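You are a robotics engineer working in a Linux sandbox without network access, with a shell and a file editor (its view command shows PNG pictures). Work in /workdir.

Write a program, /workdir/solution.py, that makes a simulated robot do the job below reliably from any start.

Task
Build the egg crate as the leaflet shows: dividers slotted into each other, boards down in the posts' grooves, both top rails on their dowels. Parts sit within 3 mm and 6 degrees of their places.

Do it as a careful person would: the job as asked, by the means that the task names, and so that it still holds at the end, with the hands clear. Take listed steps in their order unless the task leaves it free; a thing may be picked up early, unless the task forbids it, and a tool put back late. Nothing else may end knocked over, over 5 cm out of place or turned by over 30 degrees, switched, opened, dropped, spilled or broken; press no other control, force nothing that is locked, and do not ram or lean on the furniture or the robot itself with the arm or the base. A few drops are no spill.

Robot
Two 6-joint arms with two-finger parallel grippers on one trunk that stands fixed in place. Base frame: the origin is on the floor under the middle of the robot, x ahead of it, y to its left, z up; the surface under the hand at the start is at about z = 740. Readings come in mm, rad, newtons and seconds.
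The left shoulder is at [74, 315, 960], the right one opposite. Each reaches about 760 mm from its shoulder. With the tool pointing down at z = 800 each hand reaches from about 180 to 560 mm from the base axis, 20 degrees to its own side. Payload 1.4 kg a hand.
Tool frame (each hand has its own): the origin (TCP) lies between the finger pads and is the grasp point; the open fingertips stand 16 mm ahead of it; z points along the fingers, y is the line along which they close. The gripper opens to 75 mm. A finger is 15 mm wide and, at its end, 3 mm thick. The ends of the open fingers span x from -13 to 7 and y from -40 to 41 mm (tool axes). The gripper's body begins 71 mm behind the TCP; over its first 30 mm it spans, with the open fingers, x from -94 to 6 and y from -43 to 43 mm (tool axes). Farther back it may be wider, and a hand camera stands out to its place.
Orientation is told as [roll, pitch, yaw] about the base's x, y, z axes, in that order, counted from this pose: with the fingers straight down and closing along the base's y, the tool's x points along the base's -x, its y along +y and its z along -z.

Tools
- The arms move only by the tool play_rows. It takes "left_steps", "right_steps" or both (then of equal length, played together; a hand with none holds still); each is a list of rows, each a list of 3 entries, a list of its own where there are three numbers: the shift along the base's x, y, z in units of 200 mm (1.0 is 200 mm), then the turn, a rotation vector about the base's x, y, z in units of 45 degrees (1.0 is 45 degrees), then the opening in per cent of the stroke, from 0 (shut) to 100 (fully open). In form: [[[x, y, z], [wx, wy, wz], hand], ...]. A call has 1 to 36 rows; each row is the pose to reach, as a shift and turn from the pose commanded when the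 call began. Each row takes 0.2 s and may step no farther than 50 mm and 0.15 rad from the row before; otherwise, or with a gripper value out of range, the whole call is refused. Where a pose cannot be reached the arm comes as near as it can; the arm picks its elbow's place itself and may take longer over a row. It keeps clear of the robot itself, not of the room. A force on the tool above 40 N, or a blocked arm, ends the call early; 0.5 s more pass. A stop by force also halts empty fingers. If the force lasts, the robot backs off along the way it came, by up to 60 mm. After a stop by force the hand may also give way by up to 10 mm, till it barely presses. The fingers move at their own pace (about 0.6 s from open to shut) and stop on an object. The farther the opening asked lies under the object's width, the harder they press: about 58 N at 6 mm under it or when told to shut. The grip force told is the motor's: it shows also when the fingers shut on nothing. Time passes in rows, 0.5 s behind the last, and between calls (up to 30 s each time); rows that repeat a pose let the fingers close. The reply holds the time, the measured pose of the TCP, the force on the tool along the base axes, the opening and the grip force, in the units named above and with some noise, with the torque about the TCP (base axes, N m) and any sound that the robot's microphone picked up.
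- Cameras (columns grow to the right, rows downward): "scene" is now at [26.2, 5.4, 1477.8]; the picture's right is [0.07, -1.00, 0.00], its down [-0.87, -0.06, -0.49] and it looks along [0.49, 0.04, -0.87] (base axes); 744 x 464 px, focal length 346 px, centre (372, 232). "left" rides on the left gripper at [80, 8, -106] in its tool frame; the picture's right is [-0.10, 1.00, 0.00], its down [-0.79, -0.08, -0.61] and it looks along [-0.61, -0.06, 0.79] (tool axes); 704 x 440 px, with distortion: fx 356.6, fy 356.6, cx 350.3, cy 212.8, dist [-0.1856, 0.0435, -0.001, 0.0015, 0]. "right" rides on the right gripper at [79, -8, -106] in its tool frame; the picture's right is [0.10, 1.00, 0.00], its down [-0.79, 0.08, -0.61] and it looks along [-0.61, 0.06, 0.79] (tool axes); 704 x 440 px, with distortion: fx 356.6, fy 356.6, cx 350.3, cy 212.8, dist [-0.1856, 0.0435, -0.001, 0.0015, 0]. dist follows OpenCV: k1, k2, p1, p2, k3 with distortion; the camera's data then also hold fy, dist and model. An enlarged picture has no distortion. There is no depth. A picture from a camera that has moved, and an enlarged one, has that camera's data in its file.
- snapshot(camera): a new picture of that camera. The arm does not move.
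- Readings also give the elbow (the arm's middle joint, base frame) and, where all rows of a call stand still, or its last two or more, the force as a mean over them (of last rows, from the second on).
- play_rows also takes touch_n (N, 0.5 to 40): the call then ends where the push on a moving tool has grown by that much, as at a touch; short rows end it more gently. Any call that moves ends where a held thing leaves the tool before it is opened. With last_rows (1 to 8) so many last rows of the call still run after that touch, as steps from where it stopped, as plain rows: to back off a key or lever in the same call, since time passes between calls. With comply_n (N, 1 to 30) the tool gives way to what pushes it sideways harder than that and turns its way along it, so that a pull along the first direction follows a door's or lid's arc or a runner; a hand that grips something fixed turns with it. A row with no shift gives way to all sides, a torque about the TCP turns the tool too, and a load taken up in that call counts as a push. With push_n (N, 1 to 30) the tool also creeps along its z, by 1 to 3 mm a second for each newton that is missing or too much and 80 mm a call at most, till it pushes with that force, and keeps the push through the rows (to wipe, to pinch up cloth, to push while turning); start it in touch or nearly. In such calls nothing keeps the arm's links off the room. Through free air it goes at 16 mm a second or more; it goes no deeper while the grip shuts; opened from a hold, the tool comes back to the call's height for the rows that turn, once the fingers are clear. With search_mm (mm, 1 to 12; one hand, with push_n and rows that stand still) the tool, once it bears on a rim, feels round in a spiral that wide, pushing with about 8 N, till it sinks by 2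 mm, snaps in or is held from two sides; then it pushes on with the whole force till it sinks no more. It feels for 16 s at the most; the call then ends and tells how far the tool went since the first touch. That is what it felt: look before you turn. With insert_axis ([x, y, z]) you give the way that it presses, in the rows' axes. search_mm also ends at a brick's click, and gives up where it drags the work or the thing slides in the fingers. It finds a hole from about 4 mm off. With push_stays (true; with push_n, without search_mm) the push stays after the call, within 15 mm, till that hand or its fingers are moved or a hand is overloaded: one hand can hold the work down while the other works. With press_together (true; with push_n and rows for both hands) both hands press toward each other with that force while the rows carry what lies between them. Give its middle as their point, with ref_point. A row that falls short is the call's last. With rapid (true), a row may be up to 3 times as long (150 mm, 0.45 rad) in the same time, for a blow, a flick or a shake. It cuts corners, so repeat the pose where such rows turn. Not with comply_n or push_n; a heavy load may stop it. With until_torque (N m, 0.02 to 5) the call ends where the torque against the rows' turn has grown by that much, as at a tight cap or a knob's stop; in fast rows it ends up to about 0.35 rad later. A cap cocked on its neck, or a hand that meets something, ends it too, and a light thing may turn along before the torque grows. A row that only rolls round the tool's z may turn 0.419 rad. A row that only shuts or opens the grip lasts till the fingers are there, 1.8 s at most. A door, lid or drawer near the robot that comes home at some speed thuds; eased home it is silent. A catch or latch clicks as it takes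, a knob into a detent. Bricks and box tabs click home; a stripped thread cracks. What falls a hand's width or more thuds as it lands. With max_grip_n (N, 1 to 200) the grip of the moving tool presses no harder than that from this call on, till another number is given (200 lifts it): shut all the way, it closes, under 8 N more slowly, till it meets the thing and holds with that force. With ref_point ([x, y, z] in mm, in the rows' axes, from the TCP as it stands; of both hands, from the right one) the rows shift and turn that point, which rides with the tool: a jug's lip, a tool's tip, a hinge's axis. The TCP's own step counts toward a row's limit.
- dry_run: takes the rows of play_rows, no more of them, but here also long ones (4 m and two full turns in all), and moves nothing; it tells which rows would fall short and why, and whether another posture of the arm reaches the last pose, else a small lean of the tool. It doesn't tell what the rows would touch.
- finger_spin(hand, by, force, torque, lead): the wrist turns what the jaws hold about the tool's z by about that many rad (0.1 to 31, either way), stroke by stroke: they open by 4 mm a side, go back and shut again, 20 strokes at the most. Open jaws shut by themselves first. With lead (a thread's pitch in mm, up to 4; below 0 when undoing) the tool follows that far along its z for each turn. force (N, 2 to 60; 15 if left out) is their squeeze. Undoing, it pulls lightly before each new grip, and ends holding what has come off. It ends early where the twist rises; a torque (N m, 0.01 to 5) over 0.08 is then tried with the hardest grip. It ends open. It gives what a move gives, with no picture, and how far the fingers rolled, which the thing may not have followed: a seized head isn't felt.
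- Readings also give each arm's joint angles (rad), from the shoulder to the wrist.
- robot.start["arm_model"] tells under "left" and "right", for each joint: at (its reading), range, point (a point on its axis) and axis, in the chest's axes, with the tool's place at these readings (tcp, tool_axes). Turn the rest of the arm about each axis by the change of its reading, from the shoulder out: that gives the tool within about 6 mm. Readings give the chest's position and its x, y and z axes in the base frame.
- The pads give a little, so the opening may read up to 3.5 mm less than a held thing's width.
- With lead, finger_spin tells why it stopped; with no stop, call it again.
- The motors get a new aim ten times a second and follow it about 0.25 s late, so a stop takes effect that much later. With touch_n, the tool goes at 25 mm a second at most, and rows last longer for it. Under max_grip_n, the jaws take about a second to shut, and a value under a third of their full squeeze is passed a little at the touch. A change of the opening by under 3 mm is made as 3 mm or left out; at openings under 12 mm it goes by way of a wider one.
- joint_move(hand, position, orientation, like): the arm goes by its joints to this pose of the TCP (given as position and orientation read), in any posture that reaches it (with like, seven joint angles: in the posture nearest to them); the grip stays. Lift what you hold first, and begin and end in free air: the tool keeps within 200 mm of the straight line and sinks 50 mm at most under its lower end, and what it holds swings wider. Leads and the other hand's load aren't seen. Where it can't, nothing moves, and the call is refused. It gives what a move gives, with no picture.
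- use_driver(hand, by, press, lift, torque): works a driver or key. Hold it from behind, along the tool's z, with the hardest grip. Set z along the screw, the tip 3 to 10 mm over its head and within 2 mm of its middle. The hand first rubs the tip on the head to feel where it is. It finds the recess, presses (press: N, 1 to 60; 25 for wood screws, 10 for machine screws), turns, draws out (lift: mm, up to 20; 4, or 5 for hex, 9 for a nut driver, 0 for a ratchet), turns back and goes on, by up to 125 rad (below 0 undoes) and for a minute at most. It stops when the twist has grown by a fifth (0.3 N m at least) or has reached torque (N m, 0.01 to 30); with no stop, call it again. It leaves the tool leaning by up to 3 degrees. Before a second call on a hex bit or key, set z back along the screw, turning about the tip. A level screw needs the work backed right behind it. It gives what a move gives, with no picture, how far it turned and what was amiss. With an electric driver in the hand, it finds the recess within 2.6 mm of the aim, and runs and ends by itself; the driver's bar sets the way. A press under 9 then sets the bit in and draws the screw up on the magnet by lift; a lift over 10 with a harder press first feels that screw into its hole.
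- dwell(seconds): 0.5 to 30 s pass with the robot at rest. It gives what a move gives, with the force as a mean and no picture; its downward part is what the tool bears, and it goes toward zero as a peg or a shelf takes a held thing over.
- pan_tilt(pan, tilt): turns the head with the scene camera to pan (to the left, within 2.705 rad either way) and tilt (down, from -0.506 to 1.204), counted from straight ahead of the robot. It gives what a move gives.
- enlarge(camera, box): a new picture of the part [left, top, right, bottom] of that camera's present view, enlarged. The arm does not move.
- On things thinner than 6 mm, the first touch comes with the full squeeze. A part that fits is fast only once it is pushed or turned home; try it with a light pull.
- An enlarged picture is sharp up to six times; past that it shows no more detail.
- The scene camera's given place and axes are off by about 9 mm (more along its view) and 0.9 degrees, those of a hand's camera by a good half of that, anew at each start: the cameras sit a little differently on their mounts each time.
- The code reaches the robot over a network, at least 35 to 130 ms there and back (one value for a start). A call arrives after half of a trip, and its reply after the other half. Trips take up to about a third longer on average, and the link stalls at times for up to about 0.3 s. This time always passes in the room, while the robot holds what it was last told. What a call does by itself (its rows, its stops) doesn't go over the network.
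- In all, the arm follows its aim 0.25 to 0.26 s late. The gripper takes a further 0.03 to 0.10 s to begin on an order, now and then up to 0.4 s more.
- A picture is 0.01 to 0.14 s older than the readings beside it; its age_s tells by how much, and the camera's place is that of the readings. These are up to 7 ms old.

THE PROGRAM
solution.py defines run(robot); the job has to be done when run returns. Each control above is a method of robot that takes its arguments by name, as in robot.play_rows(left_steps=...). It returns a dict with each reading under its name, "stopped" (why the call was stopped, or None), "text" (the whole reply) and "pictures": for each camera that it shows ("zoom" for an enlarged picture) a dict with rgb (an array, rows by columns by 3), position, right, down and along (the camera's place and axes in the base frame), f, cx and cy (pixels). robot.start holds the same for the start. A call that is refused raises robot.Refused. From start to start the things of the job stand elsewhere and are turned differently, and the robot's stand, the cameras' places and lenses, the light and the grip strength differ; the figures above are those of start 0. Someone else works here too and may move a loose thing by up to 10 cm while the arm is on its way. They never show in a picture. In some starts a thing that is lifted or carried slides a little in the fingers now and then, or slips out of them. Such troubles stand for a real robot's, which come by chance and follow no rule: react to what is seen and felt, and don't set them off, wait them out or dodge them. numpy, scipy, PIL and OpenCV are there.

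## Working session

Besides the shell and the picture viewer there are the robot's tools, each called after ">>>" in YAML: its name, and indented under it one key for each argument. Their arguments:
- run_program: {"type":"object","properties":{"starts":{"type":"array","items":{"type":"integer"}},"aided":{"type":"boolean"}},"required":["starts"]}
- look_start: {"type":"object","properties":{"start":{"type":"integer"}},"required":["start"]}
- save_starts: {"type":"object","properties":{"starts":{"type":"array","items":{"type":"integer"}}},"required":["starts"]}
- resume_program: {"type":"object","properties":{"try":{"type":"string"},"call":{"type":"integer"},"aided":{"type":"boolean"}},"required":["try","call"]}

Start 0 reads:
clock: 0.0
left_position: [273.1, 577.5, 960.1]
left_orientation: [0.033, -0.005, 0.012]
left_ft_force: [-0.3, -0.7, -0.6]
left_wrist_torque: [-0.04, -0.03, -0.02]
left_gripper_width: 74.9
left_finger_force: 0.0
left_joint angles: [-0.817, 0.389, 0.0, 1.438, 1.288, 1.59, -0.805]
left_elbow: [142.0, 387.0, 1203.9]
right_position: [288.9, -413.6, 956.1]
right_orientation: [0.007, 0.026, -0.014]
right_ft_force: [-0.1, 0.0, -0.2]
right_wrist_torque: [-0.01, 0.02, 0.0]
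right_gripper_width: 74.9
right_finger_force: 0.0
right_joint angles: [-0.394, 0.119, 0.0, 1.798, 1.251, 1.573, -0.38]
right_elbow: [107.1, -320.0, 1222.1]
chest position: [0.0, 0.0, 960.0]
chest axes: [[1.0, -0.0002, 0.0], [0.0002, 1.0, 0.0], [0.0, 0.0, 1.0]]
head pan, tilt: [0.073, 1.056]
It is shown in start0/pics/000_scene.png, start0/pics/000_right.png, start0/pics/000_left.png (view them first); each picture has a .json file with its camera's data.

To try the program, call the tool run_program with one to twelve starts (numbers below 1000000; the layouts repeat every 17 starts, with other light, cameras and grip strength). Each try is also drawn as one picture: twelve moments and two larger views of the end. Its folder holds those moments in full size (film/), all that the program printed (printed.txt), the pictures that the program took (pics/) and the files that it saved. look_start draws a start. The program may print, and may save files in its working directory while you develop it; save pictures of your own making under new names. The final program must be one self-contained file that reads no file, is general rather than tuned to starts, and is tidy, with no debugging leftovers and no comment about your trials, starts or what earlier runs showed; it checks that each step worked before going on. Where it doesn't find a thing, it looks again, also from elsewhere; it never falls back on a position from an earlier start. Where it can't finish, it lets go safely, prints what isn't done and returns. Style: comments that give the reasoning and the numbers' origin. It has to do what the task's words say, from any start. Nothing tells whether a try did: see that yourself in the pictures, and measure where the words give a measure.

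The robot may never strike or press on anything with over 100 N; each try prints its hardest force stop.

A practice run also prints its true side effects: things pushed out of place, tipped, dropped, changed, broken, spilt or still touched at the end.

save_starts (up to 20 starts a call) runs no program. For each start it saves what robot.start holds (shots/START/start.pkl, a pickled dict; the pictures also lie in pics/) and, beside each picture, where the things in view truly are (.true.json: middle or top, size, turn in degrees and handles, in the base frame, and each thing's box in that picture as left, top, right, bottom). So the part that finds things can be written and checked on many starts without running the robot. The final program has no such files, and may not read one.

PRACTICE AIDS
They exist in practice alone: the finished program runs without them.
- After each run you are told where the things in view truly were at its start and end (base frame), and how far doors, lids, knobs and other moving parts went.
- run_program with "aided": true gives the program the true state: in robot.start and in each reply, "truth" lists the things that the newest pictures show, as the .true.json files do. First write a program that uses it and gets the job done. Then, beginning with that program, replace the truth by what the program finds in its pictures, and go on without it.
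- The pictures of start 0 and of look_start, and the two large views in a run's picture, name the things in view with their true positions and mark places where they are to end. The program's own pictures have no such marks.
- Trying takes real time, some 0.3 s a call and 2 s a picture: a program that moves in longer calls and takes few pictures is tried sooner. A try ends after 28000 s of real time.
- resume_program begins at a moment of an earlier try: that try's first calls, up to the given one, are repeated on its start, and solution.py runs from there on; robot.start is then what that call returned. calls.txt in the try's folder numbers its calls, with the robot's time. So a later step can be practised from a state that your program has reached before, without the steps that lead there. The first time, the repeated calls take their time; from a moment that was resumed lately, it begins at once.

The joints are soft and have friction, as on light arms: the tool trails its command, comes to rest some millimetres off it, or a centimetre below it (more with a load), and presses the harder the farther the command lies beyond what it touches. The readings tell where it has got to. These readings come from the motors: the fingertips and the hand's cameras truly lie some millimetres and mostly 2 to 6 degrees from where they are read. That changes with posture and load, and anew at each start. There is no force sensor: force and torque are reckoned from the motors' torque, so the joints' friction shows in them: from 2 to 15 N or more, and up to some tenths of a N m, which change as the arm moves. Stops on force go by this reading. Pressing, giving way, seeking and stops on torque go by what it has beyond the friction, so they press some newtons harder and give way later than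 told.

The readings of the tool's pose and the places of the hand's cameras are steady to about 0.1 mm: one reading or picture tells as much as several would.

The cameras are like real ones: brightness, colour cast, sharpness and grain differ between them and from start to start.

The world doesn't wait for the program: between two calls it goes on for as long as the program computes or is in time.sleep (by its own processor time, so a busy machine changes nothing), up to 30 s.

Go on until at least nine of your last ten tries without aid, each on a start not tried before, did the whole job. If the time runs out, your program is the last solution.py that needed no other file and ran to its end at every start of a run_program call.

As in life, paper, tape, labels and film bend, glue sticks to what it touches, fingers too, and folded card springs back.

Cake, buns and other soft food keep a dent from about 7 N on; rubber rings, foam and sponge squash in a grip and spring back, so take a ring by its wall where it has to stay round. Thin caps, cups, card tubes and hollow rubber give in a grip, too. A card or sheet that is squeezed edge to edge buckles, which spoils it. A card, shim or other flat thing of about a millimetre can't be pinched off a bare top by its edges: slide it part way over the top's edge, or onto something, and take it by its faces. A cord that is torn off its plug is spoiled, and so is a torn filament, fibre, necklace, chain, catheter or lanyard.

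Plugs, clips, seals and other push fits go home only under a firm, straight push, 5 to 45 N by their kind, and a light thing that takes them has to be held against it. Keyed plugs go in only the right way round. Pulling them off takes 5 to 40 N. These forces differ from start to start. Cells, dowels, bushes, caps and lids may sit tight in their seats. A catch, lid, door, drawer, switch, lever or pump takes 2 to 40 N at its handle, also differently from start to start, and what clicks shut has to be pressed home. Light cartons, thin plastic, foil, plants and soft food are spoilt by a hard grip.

```bash
cd /workdir; ls -laR . | head -50; cat start0/pics/*.json; nproc; free -g; python3 -c "import sys,cv2,numpy,scipy;print(sys.version,cv2.__version__,numpy.__version__,scipy.__version__)"
```

```text
.:
total 16
drwxr-xr-x  4 agent agent 4096 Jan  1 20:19 .
drwxr-xr-x 22 root  root  4096 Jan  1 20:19 ..
drwxr-xr-x  2 agent agent 4096 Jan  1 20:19 pics
drwxr-xr-x  3 agent agent 4096 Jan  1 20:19 start0

./pics:
total 8
drwxr-xr-x 2 agent agent 4096 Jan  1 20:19 .
drwxr-xr-x 4 agent agent 4096 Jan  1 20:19 ..

./start0:
total 12
drwxr-xr-x 3 agent agent 4096 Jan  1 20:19 .
drwxr-xr-x 4 agent agent 4096 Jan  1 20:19 ..
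drwxr-xr-x 2 agent agent 4096 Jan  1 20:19 pics

./start0/pics:
total 1224
drwxr-xr-x 2 agent agent   4096 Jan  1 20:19 .
drwxr-xr-x 3 agent agent   4096 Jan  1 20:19 ..
-rw-r--r-- 1 agent agent    274 Jan  1  1970 000_left.json
-rw-r--r-- 1 agent agent 346147 Jan  1  1970 000_left.png
-rw-r--r-- 1 agent agent    273 Jan  1  1970 000_right.json
-rw-r--r-- 1 agent agent 341843 Jan  1  1970 000_right.png
-rw-r--r-- 1 agent agent    193 Jan  1  1970 000_scene.json
-rw-r--r-- 1 agent agent 540606 Jan  1  1970 000_scene.png
{"position": [191.6, 580.7, 1066.8], "right": [0.085, 0.9958, 0.0337], "down": [0.7854, -0.0878, 0.6127], "along": [0.6131, -0.0255, -0.7896], "f": 356.6, "cx": 350.3, "cy": 212.8, "fy": 356.6, "dist": [-0.1856, 0.0435, -0.001, 0.0015, 0], "model": "radial", "age_s": 0.013}{"position": [212.4, -420.8, 1065.3], "right": [-0.0845, 0.9964, 0.0106], "down": [0.8037, 0.0619, 0.5918], "along": [0.589, 0.0586, -0.806], "f": 356.6, "cx": 350.3, "cy": 212.8, "fy": 356.6, "dist": [-0.1856, 0.0435, -0.001, 0.0015, 0], "model": "radial", "age_s": 0.036}{"position": [26.2, 5.4, 1477.8], "right": [0.0737, -0.9973, 0.0], "down": [-0.8678, -0.0642, -0.4927], "along": [0.4913, 0.0363, -0.8702], "f": 345.5, "cx": 372.0, "cy": 232.0, "age_s": 0.038}2
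               total        used        free      shared  buff/cache   available
Mem:               3           0           3           0           0           3
Swap:              0           0           0
3.13.15 (main, Aug  5 2026, 12:25:43) [GCC 15.3.0] 4.12.0 2.3.5 1.16.1
```

View /workdir/start0/pics/000_scene.png

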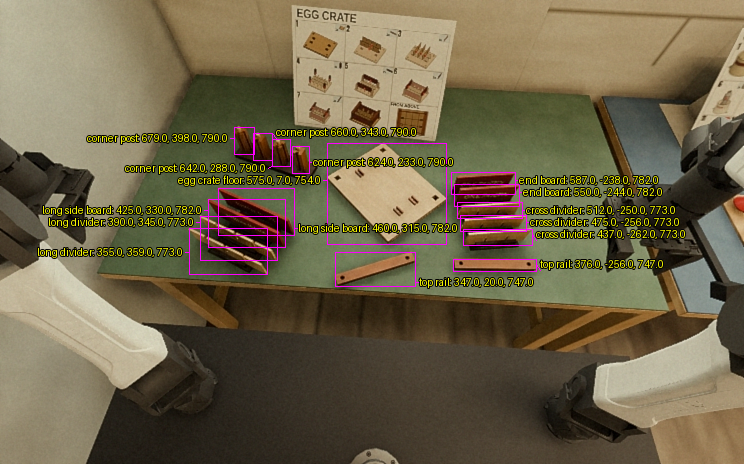

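View /workdir/start0/pics/000_right.png

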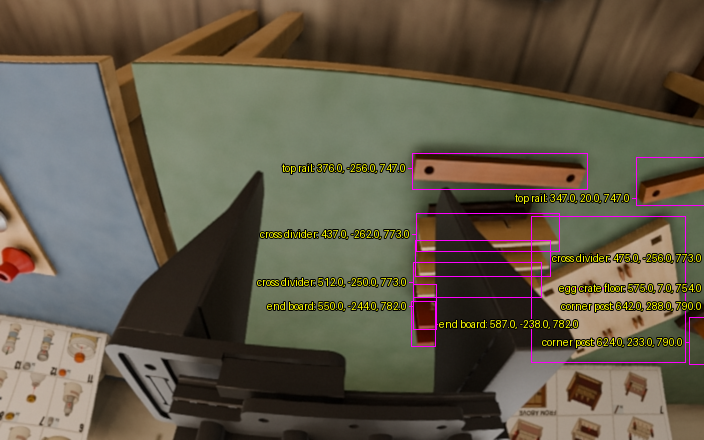

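View /workdir/start0/pics/000_left.png

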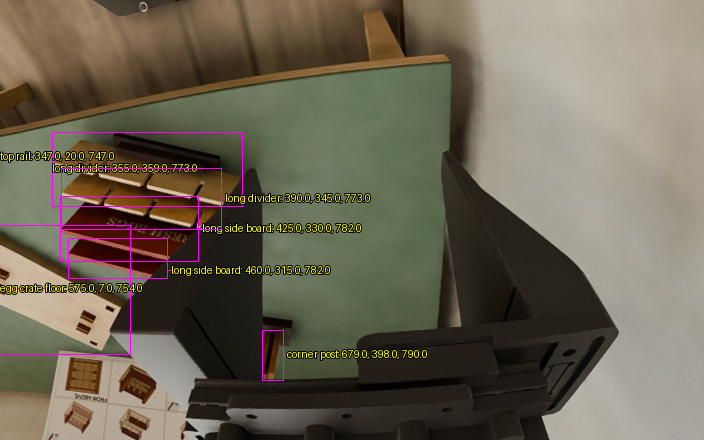

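>>> save_starts:
  starts: [0,1,2,3,4,5,6,7,8,9,10,11,12,13,14,15,16]

```text
shots/0: start.pkl, pics/000_scene.true.json, pics/000_right.true.json, pics/000_left.true.json
shots/1: start.pkl, pics/000_scene.true.json, pics/000_right.true.json, pics/000_left.true.json
shots/2: start.pkl, pics/000_scene.true.json, pics/000_right.true.json, pics/000_left.true.json
shots/3: start.pkl, pics/000_scene.true.json, pics/000_right.true.json, pics/000_left.true.json
shots/4: start.pkl, pics/000_scene.true.json, pics/000_right.true.json, pics/000_left.true.json
shots/5: start.pkl, pics/000_scene.true.json, pics/000_right.true.json, pics/000_left.true.json
shots/6: start.pkl, pics/000_scene.true.json, pics/000_right.true.json, pics/000_left.true.json
shots/7: start.pkl, pics/000_scene.true.json, pics/000_right.true.json, pics/000_left.true.json
shots/8: start.pkl, pics/000_scene.true.json, pics/000_right.true.json, pics/000_left.true.json
shots/9: start.pkl, pics/000_scene.true.json, pics/000_right.true.json, pics/000_left.true.json
shots/10: start.pkl, pics/000_scene.true.json, pics/000_right.true.json, pics/000_left.true.json
shots/11: start.pkl, pics/000_scene.true.json, pics/000_right.true.json, pics/000_left.true.json
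shots/12: start.pkl, pics/000_scene.true.json, pics/000_right.true.json, pics/000_left.true.json
shots/13: start.pkl, pics/000_scene.true.json, pics/000_right.true.json, pics/000_left.true.json
shots/14: start.pkl, pics/000_scene.true.json, pics/000_right.true.json, pics/000_left.true.json
shots/15: start.pkl, pics/000_scene.true.json, pics/000_right.true.json, pics/000_left.true.json
shots/16: start.pkl, pics/000_scene.true.json, pics/000_right.true.json, pics/000_left.true.json
```

>>> look_start:
  start: 1

```text
clock: 0.0
left_position: [336.9, 207.4, 982.5]
left_orientation: [-0.009, -0.007, -0.009]
left_ft_force: [0.0, -0.2, 0.3]
left_wrist_torque: [-0.03, -0.01, 0.02]
left_gripper_width: 75.2
left_finger_force: 0.0
left_joint angles: [0.278, 0.229, 0.0, 1.559, 1.346, 1.564, 0.271]
left_elbow: [137.0, 278.0, 1217.1]
right_position: [292.2, -408.2, 958.7]
right_orientation: [0.012, 0.025, -0.014]
right_ft_force: [0.4, -0.7, 0.0]
right_wrist_torque: [0.01, 0.0, 0.0]
right_gripper_width: 75.2
right_finger_force: 0.0
right_joint angles: [-0.375, 0.122, 0.0, 1.785, 1.262, 1.569, -0.361]
right_elbow: [107.9, -318.9, 1222.0]
chest position: [-0.1, -0.1, 960.0]
chest axes: [[1.0, -0.0002, 0.0], [0.0002, 1.0, 0.0], [0.0, 0.0, 1.0]]
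head pan, tilt: [0.12, 1.049]
pictures: runs/002_start1/pics/000_scene.png, runs/002_start1/pics/000_right.png, runs/002_start1/pics/000_left.png
```

```bash
cd /workdir; cat shots/0/pics/000_scene.true.json; echo; python3 -c "
import pickle
s=pickle.load(open('shots/0/start.pkl','rb'))
for k,v in s.items():
    if k=='pictures':
        for kk,vv in v.items(): print(kk,{a:(b.shape if a=='rgb' else b) for a,b in vv.items()})
    else: print(k,':',v)
"
```

```text
{"time_s": 0.0, "things": [{"name": "egg crate floor", "centre": [575.0, 7.0, 754.0], "size": [250.0, 198.0, 28.0], "yaw": -137.0, "tilt": 0, "foot_top_z": [740.0, 768.0], "box": [327, 143, 446, 244]}, {"name": "corner post", "centre": [679.0, 398.0, 790.0], "size": [24.0, 24.0, 97.0], "yaw": 162.0, "tilt": 0, "foot_top_z": [742.0, 839.0], "box": [234, 127, 254, 154]}, {"name": "corner post", "centre": [660.0, 343.0, 790.0], "size": [24.0, 24.0, 97.0], "yaw": 72.0, "tilt": 0, "foot_top_z": [742.0, 839.0], "box": [253, 133, 272, 160]}, {"name": "corner post", "centre": [642.0, 288.0, 790.0], "size": [24.0, 24.0, 97.0], "yaw": 162.0, "tilt": 0, "foot_top_z": [742.0, 839.0], "box": [272, 139, 290, 166]}, {"name": "corner post", "centre": [624.0, 233.0, 790.0], "size": [24.0, 24.0, 97.0], "yaw": 72.0, "tilt": 0, "foot_top_z": [742.0, 839.0], "box": [292, 146, 309, 173]}, {"name": "long divider", "centre": [355.0, 359.0, 773.0], "size": [200.0, 4.0, 50.0], "yaw": -113.0, "tilt": 0, "foot_top_z": [748.0, 798.0], "box": [189, 228, 267, 274]}, {"name": "long side board", "centre": [425.0, 330.0, 782.0], "size": [197.0, 6.0, 68.0], "yaw": -113.0, "tilt": 0, "foot_top_z": [748.0, 816.0], "box": [208, 199, 285, 247]}, {"name": "end board", "centre": [550.0, -244.0, 782.0], "size": [145.0, 6.0, 68.0], "yaw": -81.0, "tilt":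 0, "foot_top_z": [748.0, 816.0], "box": [454, 184, 519, 206]}, {"name": "top rail", "centre": [376.0, -256.0, 747.0], "size": [188.0, 24.0, 14.0], "yaw": -87.0, "tilt": 0, "foot_top_z": [740.0, 754.0], "box": [453, 259, 536, 271]}, {"name": "long divider", "centre": [390.0, 345.0, 773.0], "size": [200.0, 4.0, 50.0], "yaw": -113.0, "tilt": 0, "foot_top_z": [748.0, 798.0], "box": [200, 216, 277, 260]}, {"name": "long side board", "centre": [460.0, 315.0, 782.0], "size": [197.0, 6.0, 68.0], "yaw": -113.0, "tilt": 0, "foot_top_z": [748.0, 816.0], "box": [218, 188, 294, 235]}, {"name": "end board", "centre": [587.0, -238.0, 782.0], "size": [145.0, 6.0, 68.0], "yaw": -81.0, "tilt": 0, "foot_top_z": [748.0, 816.0], "box": [451, 172, 515, 194]}, {"name": "top rail", "centre": [347.0, 20.0, 747.0], "size": [188.0, 24.0, 14.0], "yaw": -68.0, "tilt": 0, "foot_top_z": [740.0, 754.0], "box": [335, 252, 415, 286]}, {"name": "cross divider", "centre": [437.0, -262.0, 773.0], "size": [148.0, 4.0, 50.0], "yaw": -81.0, "tilt": 0, "foot_top_z": [748.0, 798.0], "box": [463, 229, 532, 245]}, {"name": "cross divider", "centre": [475.0, -256.0, 773.0], "size": [148.0, 4.0, 50.0], "yaw": -81.0, "tilt": 0, "foot_top_z": [748.0, 798.0], "box": [460, 215, 526, 231]}, {"name": "cross divider", "centre": [512.0, -250.0, 773.0], "size": [148.0, 4.0, 50.0], "yaw": -81.0, "tilt": 0, "foot_top_z": [748.0, 798.0], "box": [457, 202, 522, 218]}]}
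stopped : None
text : clock: 0.0
left_position: [273.1, 577.5, 960.1]
left_orientation: [0.033, -0.005, 0.012]
left_ft_force: [-0.3, -0.7, -0.6]
left_wrist_torque: [-0.04, -0.03, -0.02]
left_gripper_width: 74.9
left_finger_force: 0.0
left_joint angles: [-0.817, 0.389, 0.0, 1.438, 1.288, 1.59, -0.805]
left_elbow: [142.0, 387.0, 1203.9]
right_position: [288.9, -413.6, 956.1]
right_orientation: [0.007, 0.026, -0.014]
right_ft_force: [-0.1, 0.0, -0.2]
right_wrist_torque: [-0.01, 0.02, 0.0]
right_gripper_width: 74.9
right_finger_force: 0.0
right_joint angles: [-0.394, 0.119, 0.0, 1.798, 1.251, 1.573, -0.38]
right_elbow: [107.1, -320.0, 1222.1]
chest position: [0.0, 0.0, 960.0]
chest axes: [[1.0, -0.0002, 0.0], [0.0002, 1.0, 0.0], [0.0, 0.0, 1.0]]
head pan, tilt: [0.073, 1.056]
clock : 0.0
left_position : [273.1, 577.5, 960.1]
left_orientation : [0.033, -0.005, 0.012]
left_ft_force : [-0.3, -0.7, -0.6]
left_wrist_torque : [-0.04, -0.03, -0.02]
left_gripper_width : 74.9
left_finger_force : 0.0
left_joint angles : [-0.817, 0.389, 0.0, 1.438, 1.288, 1.59, -0.805]
left_elbow : [142.0, 387.0, 1203.9]
right_position : [288.9, -413.6, 956.1]
right_orientation : [0.007, 0.026, -0.014]
right_ft_force : [-0.1, 0.0, -0.2]
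right_wrist_torque : [-0.01, 0.02, 0.0]
right_gripper_width : 74.9
right_finger_force : 0.0
right_joint angles : [-0.394, 0.119, 0.0, 1.798, 1.251, 1.573, -0.38]
right_elbow : [107.1, -320.0, 1222.1]
chest position : [0.0, 0.0, 960.0]
chest axes : [[1.0, -0.0002, 0.0], [0.0002, 1.0, 0.0], [0.0, 0.0, 1.0]]
head pan, tilt : [0.073, 1.056]
scene {'position': array([  26.2,    5.4, 1477.8]), 'right': array([ 0.0737, -0.9973,  0.    ]), 'down': array([-0.8678, -0.0642, -0.4927]), 'along': array([ 0.4913,  0.0363, -0.8702]), 'f': 345.5, 'cx': 372.0, 'cy': 232.0, 'age_s': 0.038, 'rgb': (464, 744, 3)}
right {'position': array([ 212.4, -420.8, 1065.3]), 'right': array([-0.0845,  0.9964,  0.0106]), 'down': array([0.8037, 0.0619, 0.5918]), 'along': array([ 0.589 ,  0.0586, -0.806 ]), 'f': 356.6, 'cx': 350.3, 'cy': 212.8, 'fy': 356.6, 'dist': array([-0.1856,  0.0435, -0.001 ,  0.0015,  0.    ]), 'model': 'radial', 'age_s': 0.036, 'rgb': (440, 704, 3)}
left {'position': array([ 191.6,  580.7, 1066.8]), 'right': array([0.085 , 0.9958, 0.0337]), 'down': array([ 0.7854, -0.0878,  0.6127]), 'along': array([ 0.6131, -0.0255, -0.7896]), 'f': 356.6, 'cx': 350.3, 'cy': 212.8, 'fy': 356.6, 'dist': array([-0.1856,  0.0435, -0.001 ,  0.0015,  0.    ]), 'model': 'radial', 'age_s': 0.013, 'rgb': (440, 704, 3)}
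arm_model : {'left': {'at': [-0.81681, 0.38851, 0.0, 1.43745, 1.28805, 1.58999, -0.80442], 'range': [[-2.58309, 3.01942], [-1.53589, 2.05949], [0.0, 0.0], [0.03491, 3.05433], [-1.53589, 1.53589], [0.03491, 3.10669], [-2.05949, 2.05949]], 'point': [[60.0, 300.0, -40.9], [73.7, 314.6, 0.0], [73.7, 314.6, 0.0], [142.2, 387.5, 244.3], [314.8, 571.3, 240.5], [343.3, 601.6, 167.6], [316.4, 574.0, 131.3]], 'axis': [[0.0, 0.0, -1.0], [-0.7289, 0.6846, 0.0], [0.0, 0.0, 0.0], [-0.7289, 0.6846, 0.0], [-0.7289, 0.6846, 0.0], [0.6843, 0.7286, 0.0275], [-0.0048, -0.0332, 0.9994]], 'slides': [False, False, False, False, False, False, False], 'tcp': [273.0, 577.8, 0.1], 'tool_axes': [[-0.9999, -0.0124, -0.0052], [-0.0126, 0.9994, 0.0332], [0.0048, 0.0332, -0.9994]]}, 'right': {'at': [-0.39427, 0.11921, 0.0, 1.79821, 1.25123, 1.57324, -0.38118], 'range': [[-2.58309, 3.01942], [-1.53589, 2.05949], [0.0, 0.0], [0.03491, 3.05433], [-1.53589, 1.53589], [0.03491, 3.10669], [-2.05949, 2.05949]], 'point': [[60.0, -300.0, -40.9], [78.5, -307.7, 0.0], [78.5, -307.7, 0.0], [107.4, -319.7, 262.1], [339.0, -416.1, 235.3], [373.6, -430.5, 160.3], [336.2, -415.0, 126.1]], 'axis': [[0.0, 0.0, 1.0], [0.3842, 0.9233, 0.0], [0.0, 0.0, 0.0], [0.3842, 0.9233, 0.0], [0.3842, 0.9233, 0.0], [-0.9229, 0.384, 0.027], [-0.0258, 0.0081, -0.9996]], 'slides': [False, False, False, False, False, False, False], 'tcp': [288.9, -413.4, -3.7], 'tool_axes': [[-0.9996, 0.0131, 0.026], [0.0133, 0.9999, 0.0077], [-0.0258, 0.0081, -0.9996]]}}
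```

View /workdir/runs/002_start1/pics/000_scene.png

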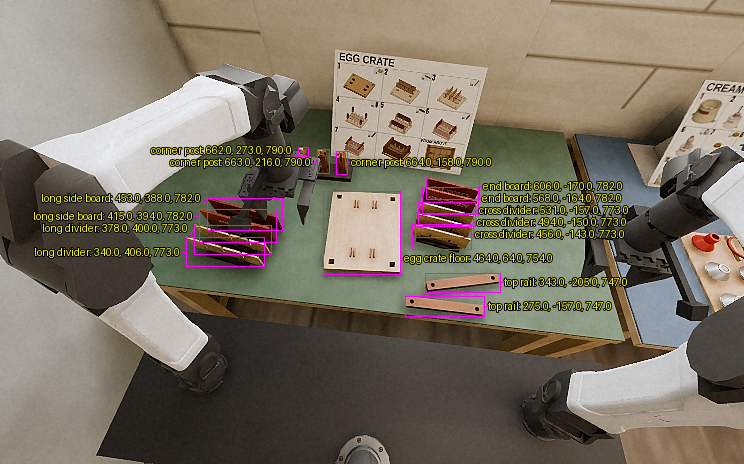

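```bash
cd /workdir; mkdir -p dev; cat > dev/montage.py <<'E'
import pickle,numpy as np,cv2,json
ims=[]
for i in range(17):
    s=pickle.load(open(f'shots/{i}/start.pkl','rb'))
    im=s['pictures']['scene']['rgb'][:,:,::-1].copy()
    cv2.putText(im,str(i),(10,30),0,1,(0,0,255),2)
    ims.append(im[:380])
    t=json.load(open(f'shots/{i}/pics/000_scene.true.json'))['things']
    print(i,s['pictures']['scene']['position'],s['pictures']['scene']['f'],s['head pan, tilt'],s['left_position'],s['right_position'],s['chest position'])
    for n in ['egg crate floor','corner post','long divider','long side board','cross divider','end board','top rail']:
        print('   ',n,[(*map(int,x['centre']),int(x['yaw'])) for x in t if x['name']==n], set(tuple(x['size']) for x in t if x['name']==n))
ims.append(np.zeros_like(ims[0]))
for k in range(3):
    cv2.imwrite(f'dev/m{k}.png',np.vstack([np.hstack(ims[6*k+2*j:6*k+2*j+2]) for j in range(3)]))
E
python3 dev/montage.py
cat > solution.py <<'E'
import cv2, numpy as np
def run(robot):
    def sv(n,r,k='zoom'):
        p=r['pictures'][k]
        cv2.imwrite(n+'.png',p['rgb'][:,:,::-1]); print(n,{a:(b.shape if a=='rgb' else b) for a,b in p.items()}, r['clock'] if 'clock' in r else None)
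    sv('leaf',robot.enlarge(camera='scene',box=[270,0,490,145]))
    for i,b in enumerate([[290,15,375,68],[370,20,460,76],[290,55,375,108],[370,58,460,114],[290,90,375,143],[365,92,450,145]]):
        sv('leaf%d'%i,robot.enlarge(camera='scene',box=b))
    sv('floor',robot.enlarge(camera='scene',box=[305,140,470,248]))
    sv('posts',robot.enlarge(camera='scene',box=[220,115,330,185]))
    sv('long',robot.enlarge(camera='scene',box=[170,180,320,280]))
    r=robot.enlarge(camera='scene',box=[420,165,580,275])
    sv('cross',r)
    print(r)
E
```

```text
0 [  26.2    5.4 1477.8] 345.5 [0.073, 1.056] [273.1, 577.5, 960.1] [288.9, -413.6, 956.1] [0.0, 0.0, 960.0]
    egg crate floor [(575, 7, 754, -137)] {(250.0, 198.0, 28.0)}
    corner post [(679, 398, 790, 162), (660, 343, 790, 72), (642, 288, 790, 162), (624, 233, 790, 72)] {(24.0, 24.0, 97.0)}
    long divider [(355, 359, 773, -113), (390, 345, 773, -113)] {(200.0, 4.0, 50.0)}
    long side board [(425, 330, 782, -113), (460, 315, 782, -113)] {(197.0, 6.0, 68.0)}
    cross divider [(437, -262, 773, -81), (475, -256, 773, -81), (512, -250, 773, -81)] {(148.0, 4.0, 50.0)}
    end board [(550, -244, 782, -81), (587, -238, 782, -81)] {(145.0, 6.0, 68.0)}
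    top rail [(376, -256, 747, -87), (347, 20, 747, -68)] {(188.0, 24.0, 14.0)}
1 [  26.3    8.8 1478.4] 303.0 [0.12, 1.049] [336.9, 207.4, 982.5] [292.2, -408.2, 958.7] [-0.1, -0.1, 960.0]
    egg crate floor [(464, 64, 754, -176)] {(250.0, 198.0, 28.0)}
    corner post [(661, 331, 790, -179), (662, 273, 790, 91), (663, 216, 790, -179), (664, 158, 790, 91)] {(24.0, 24.0, 97.0)}
    long divider [(340, 406, 773, -99), (378, 400, 773, -99)] {(200.0, 4.0, 50.0)}
    long side board [(415, 394, 782, -99), (453, 388, 782, -99)] {(197.0, 6.0, 68.0)}
    cross divider [(456, -143, 773, -100), (494, -150, 773, -100), (531, -157, 773, -100)] {(148.0, 4.0, 50.0)}
    end board [(568, -164, 782, -100), (606, -170, 782, -100)] {(145.0, 6.0, 68.0)}
    top rail [(275, -157, 747, -90), (343, -205, 747, -76)] {(188.0, 24.0, 14.0)}
2 [  18.4    2.2 1471.1] 351.6 [0.035, 1.154] [277.9, 573.3, 961.2] [284.7, -421.2, 955.0] [-0.1, -0.0, 960.1]
    egg crate floor [(577, 64, 754, 3)] {(250.0, 198.0, 28.0)}
    corner post [(661, 496, 790, 167), (648, 440, 790, 77), (635, 383, 790, 167), (622, 326, 790, 77)] {(24.0, 24.0, 97.0)}
    long divider [(395, 266, 773, -52), (425, 290, 773, -52)] {(200.0, 4.0, 50.0)}
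    long side board [(455, 313, 782, -52), (485, 336, 782, -52)] {(197.0, 6.0, 68.0)}
    cross divider [(428, -250, 773, -57), (460, -230, 773, -57), (492, -209, 773, -57)] {(148.0, 4.0, 50.0)}
    end board [(524, -189, 782, -57), (556, -168, 782, -57)] {(145.0, 6.0, 68.0)}
    top rail [(360, 76, 747, 69), (339, -225, 747, 86)] {(188.0, 24.0, 14.0)}
3 [  27.     3.2 1478.6] 322.5 [0.044, 1.047] [326.7, 225.1, 998.6] [280.7, -422.8, 954.7] [0.0, 0.2, 960.0]
    egg crate floor [(529, 49, 754, -85)] {(250.0, 198.0, 28.0)}
    corner post [(620, 319, 790, -169), (632, 262, 790, 101)] {(24.0, 24.0, 97.0)}
    long divider [(352, 315, 773, -67), (387, 329, 773, -67)] {(200.0, 4.0, 50.0)}
    long side board [(422, 344, 782, -67), (457, 359, 782, -67)] {(197.0, 6.0, 68.0)}
    cross divider [(435, -293, 773, -72), (471, -281, 773, -72), (507, -270, 773, -72)] {(148.0, 4.0, 50.0)}
    end board [(544, -258, 782, -72), (580, -247, 782, -72)] {(145.0, 6.0, 68.0)}
    top rail [(303, -23, 747, 79), (329, -240, 747, -89)] {(188.0, 24.0, 14.0)}
4 [  25.2   -8.7 1477.3] 318.2 [-0.122, 1.063] [315.4, 104.7, 960.5] [301.8, -142.2, 959.0] [-0.1, 0.1, 960.0]
    egg crate floor [(451, -65, 754, 9)] {(250.0, 198.0, 28.0)}
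    corner post [(530, 286, 790, -150), (559, 236, 790, 120), (588, 185, 790, -150), (617, 135, 790, 120)] {(24.0, 24.0, 97.0)}
    long divider [(295, 298, 773, -87), (333, 300, 773, -87)] {(200.0, 4.0, 50.0)}
    long side board [(371, 301, 782, -87), (409, 303, 782, -87)] {(197.0, 6.0, 68.0)}
    cross divider [(395, -327, 773, -115), (429, -343, 773, -115), (464, -358, 773, -115)] {(148.0, 4.0, 50.0)}
    end board [(498, -374, 782, -115), (533, -390, 782, -115)] {(145.0, 6.0, 68.0)}
    top rail [(231, -287, 747, -102), (307, -321, 747, -94)] {(188.0, 24.0, 14.0)}
5 [ 2.6600e+01 -1.2000e+00  1.4781e+03] 321.7 [-0.016, 1.052] [353.9, 180.3, 958.8] [270.6, -42.4, 993.1] [0.1, 0.0, 960.2]
    egg crate floor [(555, 32, 754, 174)] {(250.0, 198.0, 28.0)}
    corner post [(619, 408, 790, 149), (589, 358, 790, 59), (560, 308, 790, 149), (530, 258, 790, 59)] {(24.0, 24.0, 97.0)}
    long divider [(335, 344, 773, -99), (373, 338, 773, -99)] {(200.0, 4.0, 50.0)}
    long side board [(410, 332, 782, -99), (448, 326, 782, -99)] {(197.0, 6.0, 68.0)}
    cross divider [(432, -252, 773, -83), (470, -247, 773, -83), (507, -243, 773, -83)] {(148.0, 4.0, 50.0)}
    end board [(545, -238, 782, -83), (583, -233, 782, -83)] {(145.0, 6.0, 68.0)}
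    top rail [(332, 22, 747, -58), (312, -299, 747, 130)] {(188.0, 24.0, 14.0)}
6 [  26.9   33.9 1486.2] 287.5 [0.435, 0.948] [294.3, 268.9, 1001.6] [290.9, -409.5, 996.3] [-0.2, 0.1, 960.0]
    egg crate floor [(525, 60, 754, -86)] {(250.0, 198.0, 28.0)}
    corner post [(554, 358, 790, 74), (538, 302, 790, 164), (521, 246, 790, 74)] {(24.0, 24.0, 97.0)}
    long divider [(309, 401, 773, -108), (345, 389, 773, -108)] {(200.0, 4.0, 50.0)}
    long side board [(381, 378, 782, -108), (417, 366, 782, -108)] {(197.0, 6.0, 68.0)}
    cross divider [(530, -224, 773, -73), (566, -213, 773, -73), (602, -201, 773, -73)] {(148.0, 4.0, 50.0)}
    end board [(639, -190, 782, -73), (675, -179, 782, -73)] {(145.0, 6.0, 68.0)}
    top rail [(323, 104, 747, 80), (404, -181, 747, -111)] {(188.0, 24.0, 14.0)}
7 [  20.2    7.9 1472.9] 376.5 [0.119, 1.127] [270.8, 575.5, 959.5] [268.9, -70.0, 990.4] [0.0, 0.1, 960.1]
    egg crate floor [(373, 35, 754, -178)] {(250.0, 198.0, 28.0)}
    corner post [(528, 408, 790, 154), (503, 356, 790, 64), (477, 304, 790, 154), (452, 251, 790, 64)] {(24.0, 24.0, 97.0)}
    long divider [(238, 274, 773, -61), (272, 292, 773, -61)] {(200.0, 4.0, 50.0)}
    long side board [(305, 310, 782, -61), (338, 328, 782, -61)] {(197.0, 6.0, 68.0)}
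    cross divider [(380, -235, 773, -74), (417, -224, 773, -74), (453, -213, 773, -74)] {(148.0, 4.0, 50.0)}
    end board [(490, -203, 782, -74), (526, -192, 782, -74)] {(145.0, 6.0, 68.0)}
    top rail [(200, -284, 747, 76), (291, -192, 747, -95)] {(188.0, 24.0, 14.0)}
8 [  26.5   -5.4 1478.2] 287.4 [-0.075, 1.051] [230.4, 498.6, 983.0] [286.7, -422.1, 956.0] [0.0, 0.0, 959.9]
    egg crate floor [(493, 45, 754, 11)] {(250.0, 198.0, 28.0)}
    corner post [(541, 399, 790, -168), (553, 342, 790, 102), (565, 286, 790, -168), (578, 229, 790, 102)] {(24.0, 24.0, 97.0)}
    long divider [(350, 370, 773, -91), (388, 369, 773, -91)] {(200.0, 4.0, 50.0)}
    long side board [(426, 369, 782, -91), (464, 369, 782, -91)] {(197.0, 6.0, 68.0)}
    cross divider [(432, -320, 773, -90), (470, -320, 773, -90), (508, -320, 773, -90)] {(148.0, 4.0, 50.0)}
    end board [(546, -319, 782, -90), (584, -319, 782, -90)] {(145.0, 6.0, 68.0)}
    top rail [(354, -292, 747, -86), (540, -132, 747, 3)] {(188.0, 24.0, 14.0)}
9 [  26.6   26.6 1482.8] 360.7 [0.351, 0.99] [275.0, 289.7, 957.9] [305.8, -374.4, 956.0] [-0.2, 0.0, 960.0]
    egg crate floor [(536, 161, 754, -176)] {(250.0, 198.0, 28.0)}
    corner post [(525, 501, 790, -169), (548, 388, 790, -169), (559, 331, 790, 101)] {(24.0, 24.0, 97.0)}
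    long divider [(271, 418, 773, -111), (306, 405, 773, -111)] {(200.0, 4.0, 50.0)}
    long side board [(342, 392, 782, -111), (377, 379, 782, -111)] {(197.0, 6.0, 68.0)}
    cross divider [(321, -237, 773, -74), (358, -227, 773, -74), (394, -216, 773, -74)] {(148.0, 4.0, 50.0)}
    end board [(431, -206, 782, -74), (468, -195, 782, -74)] {(145.0, 6.0, 68.0)}
    top rail [(336, 115, 747, -85), (458, -44, 747, -15)] {(188.0, 24.0, 14.0)}
10 [  27.4    6.4 1479. ] 376.1 [0.087, 1.04] [334.9, 208.0, 980.4] [285.7, -414.8, 956.7] [0.1, -0.0, 959.8]
    egg crate floor [(534, 45, 754, 96)] {(250.0, 198.0, 28.0)}
    corner post [(618, 423, 790, -162), (654, 313, 790, -162), (673, 258, 790, 108)] {(24.0, 24.0, 97.0)}
    long divider [(325, 361, 773, -97), (363, 356, 773, -97)] {(200.0, 4.0, 50.0)}
    long side board [(401, 351, 782, -97), (439, 347, 782, -97)] {(197.0, 6.0, 68.0)}
    cross divider [(447, -240, 773, -93), (485, -242, 773, -93), (523, -243, 773, -93)] {(148.0, 4.0, 50.0)}
    end board [(561, -245, 782, -93), (599, -247, 782, -93)] {(145.0, 6.0, 68.0)}
    top rail [(295, -166, 747, -97), (369, -175, 747, -88)] {(188.0, 24.0, 14.0)}
11 [  26.     2.  1477.5] 320.2 [0.028, 1.061] [327.3, 222.6, 1008.5] [314.7, -110.3, 993.6] [0.1, -0.1, 959.9]
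    egg crate floor [(487, -45, 754, 37)] {(250.0, 198.0, 28.0)}
    corner post [(522, 352, 790, 173), (514, 294, 790, 83), (507, 237, 790, 173), (500, 179, 790, 83)] {(24.0, 24.0, 97.0)}
    long divider [(309, 291, 773, -75), (346, 301, 773, -75)] {(200.0, 4.0, 50.0)}
    long side board [(383, 311, 782, -75), (420, 321, 782, -75)] {(197.0, 6.0, 68.0)}
    cross divider [(519, -342, 773, -71), (555, -330, 773, -71), (591, -318, 773, -71)] {(148.0, 4.0, 50.0)}
    end board [(627, -305, 782, -71), (663, -293, 782, -71)] {(145.0, 6.0, 68.0)}
    top rail [(353, -343, 747, 166), (280, -71, 747, -81)] {(188.0, 24.0, 14.0)}
12 [  27.1    2.8 1478.6] 375.1 [0.038, 1.045] [349.6, 250.2, 959.3] [291.8, -418.1, 990.8] [-0.2, 0.1, 959.9]
    egg crate floor [(512, 48, 754, 159)] {(250.0, 198.0, 28.0)}
    corner post [(642, 342, 790, -151), (670, 291, 790, 119)] {(24.0, 24.0, 97.0)}
    long divider [(343, 296, 773, -57), (374, 317, 773, -57)] {(200.0, 4.0, 50.0)}
    long side board [(406, 338, 782, -57), (438, 359, 782, -57)] {(197.0, 6.0, 68.0)}
    cross divider [(450, -209, 773, -78), (487, -201, 773, -78), (524, -193, 773, -78)] {(148.0, 4.0, 50.0)}
    end board [(561, -184, 782, -78), (598, -176, 782, -78)] {(145.0, 6.0, 68.0)}
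    top rail [(289, -168, 747, -99), (373, -227, 747, -99)] {(188.0, 24.0, 14.0)}
13 [  26.1   11.5 1478.5] 306.5 [0.157, 1.047] [321.7, 236.4, 1025.2] [282.6, -424.0, 955.0] [-0.1, 0.2, 959.9]
    egg crate floor [(467, 25, 754, 94)] {(250.0, 198.0, 28.0)}
    corner post [(622, 363, 790, 80), (612, 306, 790, 170), (602, 249, 790, 80)] {(24.0, 24.0, 97.0)}
    long divider [(313, 351, 773, -109), (349, 339, 773, -109)] {(200.0, 4.0, 50.0)}
    long side board [(385, 327, 782, -109), (421, 315, 782, -109)] {(197.0, 6.0, 68.0)}
    cross divider [(425, -231, 773, -83), (463, -226, 773, -83), (501, -221, 773, -83)] {(148.0, 4.0, 50.0)}
    end board [(538, -217, 782, -83), (576, -212, 782, -83)] {(145.0, 6.0, 68.0)}
    top rail [(373, -225, 747, -89), (701, -180, 747, 72)] {(188.0, 24.0, 14.0)}
14 [  24.3   13.7 1477.1] 316.8 [0.194, 1.066] [315.2, 243.8, 996.9] [288.7, -415.0, 993.9] [0.0, 0.2, 960.0]
    egg crate floor [(475, 48, 754, 32)] {(250.0, 198.0, 28.0)}
    corner post [(561, 463, 790, -172), (569, 406, 790, 98), (576, 348, 790, -172), (584, 291, 790, 98)] {(24.0, 24.0, 97.0)}
    long divider [(277, 377, 773, -71), (312, 389, 773, -71)] {(200.0, 4.0, 50.0)}
    long side board [(348, 402, 782, -71), (384, 415, 782, -71)] {(197.0, 6.0, 68.0)}
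    cross divider [(497, -211, 773, -85), (535, -208, 773, -85), (573, -205, 773, -85)] {(148.0, 4.0, 50.0)}
    end board [(611, -201, 782, -85), (648, -198, 782, -85)] {(145.0, 6.0, 68.0)}
    top rail [(256, -200, 747, 88), (412, -323, 747, 99)] {(188.0, 24.0, 14.0)}
15 [  31.5   -2.7 1483. ] 314.4 [-0.035, 0.988] [280.8, 187.0, 1012.0] [320.9, -96.4, 959.5] [-0.1, -0.1, 960.1]
    egg crate floor [(304, 22, 754, 0)] {(250.0, 198.0, 28.0)}
    corner post [(534, 347, 790, -163), (551, 291, 790, 107), (568, 236, 790, -163), (585, 180, 790, 107)] {(24.0, 24.0, 97.0)}
    long divider [(263, 298, 773, -84), (301, 302, 773, -84)] {(200.0, 4.0, 50.0)}
    long side board [(339, 306, 782, -84), (377, 309, 782, -84)] {(197.0, 6.0, 68.0)}
    cross divider [(409, -204, 773, -114), (444, -219, 773, -114), (479, -234, 773, -114)] {(148.0, 4.0, 50.0)}
    end board [(514, -250, 782, -114), (548, -265, 782, -114)] {(145.0, 6.0, 68.0)}
    top rail [(201, -326, 747, 88), (312, -320, 747, 90)] {(188.0, 24.0, 14.0)}
16 [  24.    13.1 1476.7] 295.7 [0.185, 1.072] [228.7, 502.7, 995.6] [261.8, -78.1, 1009.4] [-0.1, -0.1, 959.9]
    egg crate floor [(531, 50, 754, 138)] {(250.0, 198.0, 28.0)}
    corner post [(652, 444, 790, 157), (630, 390, 790, 67), (607, 337, 790, 157), (585, 283, 790, 67)] {(24.0, 24.0, 97.0)}
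    long divider [(314, 386, 773, -105), (351, 376, 773, -105)] {(200.0, 4.0, 50.0)}
    long side board [(388, 366, 782, -105), (425, 357, 782, -105)] {(197.0, 6.0, 68.0)}
    cross divider [(462, -216, 773, -106), (499, -226, 773, -106), (535, -236, 773, -106)] {(148.0, 4.0, 50.0)}
    end board [(572, -247, 782, -106), (608, -257, 782, -106)] {(145.0, 6.0, 68.0)}
    top rail [(285, -231, 747, -95), (362, -296, 747, -104)] {(188.0, 24.0, 14.0)}
```

>>> run_program:
  starts: [0]
  aided: true

```text
start 0: the program ran to its end; ended at 1 s after 11 calls; force stops 0; side effects: none; picture: runs/003_start0/film.png
truly, at the start (base frame, mm): egg crate floor middle [575.0, 7.0, 754.0], turned -137.0 degrees; corner post middle [679.0, 398.0, 790.0], turned 162.0 degrees; corner post middle [660.0, 343.0, 790.0], turned 72.0 degrees; corner post middle [642.0, 288.0, 790.0], turned 162.0 degrees; corner post middle [624.0, 233.0, 790.0], turned 72.0 degrees; long divider middle [355.0, 359.0, 773.0], turned -113.0 degrees; long side board middle [425.0, 330.0, 782.0], turned -113.0 degrees; end board middle [550.0, -244.0, 782.0], turned -81.0 degrees; top rail middle [376.0, -256.0, 747.0], turned -87.0 degrees; long divider middle [390.0, 345.0, 773.0], turned -113.0 degrees; long side board middle [460.0, 315.0, 782.0], turned -113.0 degrees; end board middle [587.0, -238.0, 782.0], turned -81.0 degrees; top rail middle [347.0, 20.0, 747.0], turned -68.0 degrees; cross divider middle [437.0, -262.0, 773.0], turned -81.0 degrees; cross divider middle [475.0, -256.0, 773.0], turned -81.0 degrees; cross divider middle [512.0, -250.0, 773.0], turned -81.0 degrees
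truly, at the end (base frame, mm): egg crate floor middle [575.0, 7.0, 754.0], turned -137.0 degrees; corner post middle [679.0, 398.0, 790.0], turned 162.0 degrees; corner post middle [660.0, 343.0, 790.0], turned 72.0 degrees; corner post middle [642.0, 288.0, 790.0], turned 162.0 degrees; corner post middle [624.0, 233.0, 790.0], turned 72.0 degrees; long divider middle [355.0, 359.0, 773.0], turned -113.0 degrees; long side board middle [425.0, 330.0, 782.0], turned -113.0 degrees; end board middle [550.0, -244.0, 782.0], turned -81.0 degrees; top rail middle [376.0, -256.0, 747.0], turned -87.0 degrees; long divider middle [390.0, 345.0, 773.0], turned -113.0 degrees; long side board middle [460.0, 315.0, 782.0], turned -113.0 degrees; end board middle [587.0, -238.0, 782.0], turned -81.0 degrees; top rail middle [347.0, 20.0, 747.0], turned -68.0 degrees; cross divider middle [437.0, -262.0, 773.0], turned -81.0 degrees; cross divider middle [475.0, -256.0, 773.0], turned -81.0 degrees; cross divider middle [512.0, -250.0, 773.0], turned -81.0 degrees
'yaw': -81.0, 'tilt': 0, 'foot_top_z': [748.0, 816.0]}, {'name': 'top rail', 'centre': [376.0, -256.0, 747.0], 'size': [188.0, 24.0, 14.0], 'yaw': -87.0, 'tilt': 0, 'foot_top_z': [740.0, 754.0]}, {'name': 'long divider', 'centre': [390.0, 345.0, 773.0], 'size': [200.0, 4.0, 50.0], 'yaw': -113.0, 'tilt': 0, 'foot_top_z': [748.0, 798.0]}, {'name': 'long side board', 'centre': [460.0, 315.0, 782.0], 'size': [197.0, 6.0, 68.0], 'yaw': -113.0, 'tilt': 0, 'foot_top_z': [748.0, 816.0]}, {'name': 'end board', 'centre': [587.0, -238.0, 782.0], 'size': [145.0, 6.0, 68.0], 'yaw': -81.0, 'tilt': 0, 'foot_top_z': [748.0, 816.0]}, {'name': 'top rail', 'centre': [347.0, 20.0, 747.0], 'size': [188.0, 24.0, 14.0], 'yaw': -68.0, 'tilt':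 0, 'foot_top_z': [740.0, 754.0]}, {'name': 'cross divider', 'centre': [437.0, -262.0, 773.0], 'size': [148.0, 4.0, 50.0], 'yaw': -81.0, 'tilt': 0, 'foot_top_z': [748.0, 798.0]}, {'name': 'cross divider', 'centre': [475.0, -256.0, 773.0], 'size': [148.0, 4.0, 50.0], 'yaw': -81.0, 'tilt': 0, 'foot_top_z': [748.0, 798.0]}, {'name': 'cross divider', 'centre': [512.0, -250.0, 773.0], 'size': [148.0, 4.0, 50.0], 'yaw': -81.0, 'tilt': 0, 'foot_top_z': [748.0, 798.0]}], 'pictures': {'zoom': {'position': array([  26.2,    5.4, 1477.8]), 'right': array([ 0.0739, -0.9973,  0.    ]), 'down': array([-0.8678, -0.0643, -0.4927]), 'along': array([ 0.4913,  0.0364, -0.8702]), 'f': 1457.5, 'cx': -167.9, 'cy': 282.6, 'age_s': 0.049, 'rgb': array([[[ 76,  86,  54],
        [ 76,  84,  55],
        [ 79,  88,  57],
        ...,
        [ 79,  87,  54],
        [ 81,  88,  56],
        [ 80,  89,  54]],

       [[ 83,  90,  63],
        [ 84,  91,  59],
        [ 84,  91,  59],
        ...,
        [ 80,  91,  56],
        [ 84,  92,  56],
        [ 85,  94,  59]],

       [[ 89,  92,  66],
        [ 85,  92,  61],
        [ 83,  90,  58],
        ...,
        [ 84,  92,  57],
        [ 85,  92,  57],
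        [ 84,  94,  58]],

       ...,

       [[ 92, 102,  72],
        [ 93, 103,  71],
        [ 95, 108,  76],
        ...,
        [ 98, 109,  76],
        [ 95, 108,  75],
        [ 94, 104,  71]],

       [[ 91, 103,  70],
        [ 93, 105,  71],
        [ 95, 109,  75],
        ...,
        [100, 110,  78],
        [ 99, 108,  76],
        [ 94, 104,  72]],

       [[ 88, 100,  68],
        [ 90, 101,  68],
        [ 93, 107,  73],
        ...,
        [ 96, 106,  73],
        [ 93, 101,  69],
        [ 92, 102,  69]]], shape=(464, 744, 3), dtype=uint8)}}}
```

```bash
cd /workdir; ls -R runs/003_start0 | head -60; cat runs/003_start0/calls.txt; head -c 3000 runs/003_start0/printed.txt
```

```text
runs/003_start0:
calls.txt
cross.png
film
film.png
floor.png
leaf.png
leaf0.png
leaf1.png
leaf2.png
leaf3.png
leaf4.png
leaf5.png
long.png
pics
posts.png
printed.txt
solution.py

runs/003_start0/film:
00_0s.png
01_0s.png
02_0s.png
03_0s.png
04_0s.png
05_0s.png
06_1s.png
07_1s.png
08_1s.png
09_1s.png
10_1s.png
11_1s.png

runs/003_start0/pics:
000_left.json
000_left.png
000_right.json
000_right.png
000_scene.json
000_scene.png
001_zoom.json
001_zoom.png
002_zoom.json
002_zoom.png
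003_zoom.json
003_zoom.png
004_zoom.json
004_zoom.png
005_zoom.json
005_zoom.png
006_zoom.json
006_zoom.png
007_zoom.json
007_zoom.png
008_zoom.json
008_zoom.png
009_zoom.json
009_zoom.png
010_zoom.json
010_zoom.png
1 0.1 s enlarge
2 0.2 s enlarge
3 0.3 s enlarge
4 0.4 s enlarge
5 0.5 s enlarge
6 0.5 s enlarge
7 0.6 s enlarge
8 0.7 s enlarge
9 0.8 s enlarge
10 0.9 s enlarge
11 1.0 s enlarge
leaf {'position': array([  26.2,    5.4, 1477.8]), 'right': array([ 0.0739, -0.9973,  0.    ]), 'down': array([-0.8678, -0.0643, -0.4927]), 'along': array([ 0.4913,  0.0364, -0.8702]), 'f': 1105.7, 'cx': 346.4, 'cy': 742.4, 'age_s': 0.018, 'rgb': (464, 744, 3)} None
leaf0 {'position': array([  26.2,    5.4, 1477.8]), 'right': array([ 0.074 , -0.9973,  0.    ]), 'down': array([-0.8678, -0.0644, -0.4927]), 'along': array([ 0.4913,  0.0364, -0.8702]), 'f': 3024.5, 'cx': 717.7, 'cy': 1899.4, 'age_s': 0.018, 'rgb': (464, 744, 3)} None
leaf1 {'position': array([  26.2,    5.4, 1477.8]), 'right': array([ 0.074 , -0.9973,  0.    ]), 'down': array([-0.8678, -0.0644, -0.4927]), 'along': array([ 0.4913,  0.0364, -0.8702]), 'f': 2856.4, 'cx': 16.5, 'cy': 1753.1, 'age_s': 0.042, 'rgb': (464, 744, 3)} None
leaf2 {'position': array([  26.2,    5.4, 1477.8]), 'right': array([ 0.074 , -0.9973,  0.    ]), 'down': array([-0.8678, -0.0644, -0.4927]), 'along': array([ 0.4913,  0.0364, -0.8702]), 'f': 3024.5, 'cx': 717.7, 'cy': 1549.3, 'age_s': 0.032, 'rgb': (464, 744, 3)} None
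leaf3 {'position': array([  26.2,    5.4, 1477.8]), 'right': array([ 0.074 , -0.9973,  0.    ]), 'down': array([-0.8678, -0.0644, -0.4927]), 'along': array([ 0.4913,  0.0364, -0.8702]), 'f': 2856.4, 'cx': 16.5, 'cy': 1438.9, 'age_s': 0.022, 'rgb': (464, 744, 3)} None
leaf4 {'position': array([  26.2,    5.4, 1477.8]), 'right': array([ 0.074 , -0.9973,  0.    ]), 'down': array([-0.8678, -0.0644, -0.4927]), 'along': array([ 0.4913,  0.0364, -0.8702]), 'f': 3024.5, 'cx': 717.7, 'cy': 1243.0, 'age_s': 0.045, 'rgb': (464, 744, 3)} None
leaf5 {'position': array([  26.2,    5.4, 1477.8]), 'right': array([ 0.0739, -0.9973,  0.    ]), 'down': array([-0.8678, -0.0644, -0.4927]), 'along': array([ 0.4913,  0.0364, -0.8702]), 'f': 3024.5, 'cx': 61.3, 'cy': 1225.5, 'age_s': 0.035, 'rgb': (464, 744, 3)} None
floor {'position': array([  26.2,    5.4, 1477.8]), 'right': array([ 0.0739, -0.9973,  0.    ]), 'down': array([-0.8678, -0.0644, -0.4927]), 'along': array([ 0.4913,  0.0364, -0.8702]), 'f': 1484.5, 'cx': 305.4, 'cy': 395.3, 'age_s': 0.025, 'rgb': (464, 744, 3)} None
posts {'position': array([  26.2,    5.4, 1477.8]), 'right': array([ 0.0739, -0.9973,  0.    ]), 'down': array([-0.8678, -0.0643, -0.4927]), 'along': array([ 0.4913,  0.0364, -0.8702]), 'f': 2290.4, 'cx': 1015.0, 'cy': 775.5, 'age_s': 0.025, 'rgb': (464, 744, 3)} None
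long {'position': array([  26.2,    5.4, 1477.8]), 'right': array([ 0.0739, -0.9973,  0.    ]), 'down': array([-0.8678, -0.0643, -0.4927]), 'along': array([ 0.4913,  0.0364, -0.8702]), 'f': 1603.3, 'cx': 961.3, 'cy': 241.3, 'age_s': 0.025, 'rgb': (464, 744, 3)} None
cross {'position': array([  26.2,    5.4, 1477.8]), 'right': array([ 0.0739, -0.9973,  0.    ]), 'down': array([-0.8678, -0.0643, -0.4927]), 'along': array([ 0.4913,  0.0364, -0.8702]), 'f': 1457.5, 'cx': -167.9, 'cy': 282.6, 'age_s': 0.049, 'rgb': (464, 744, 3)} None
{'stopped': None, 'text': '4.22 times; it has an 
```

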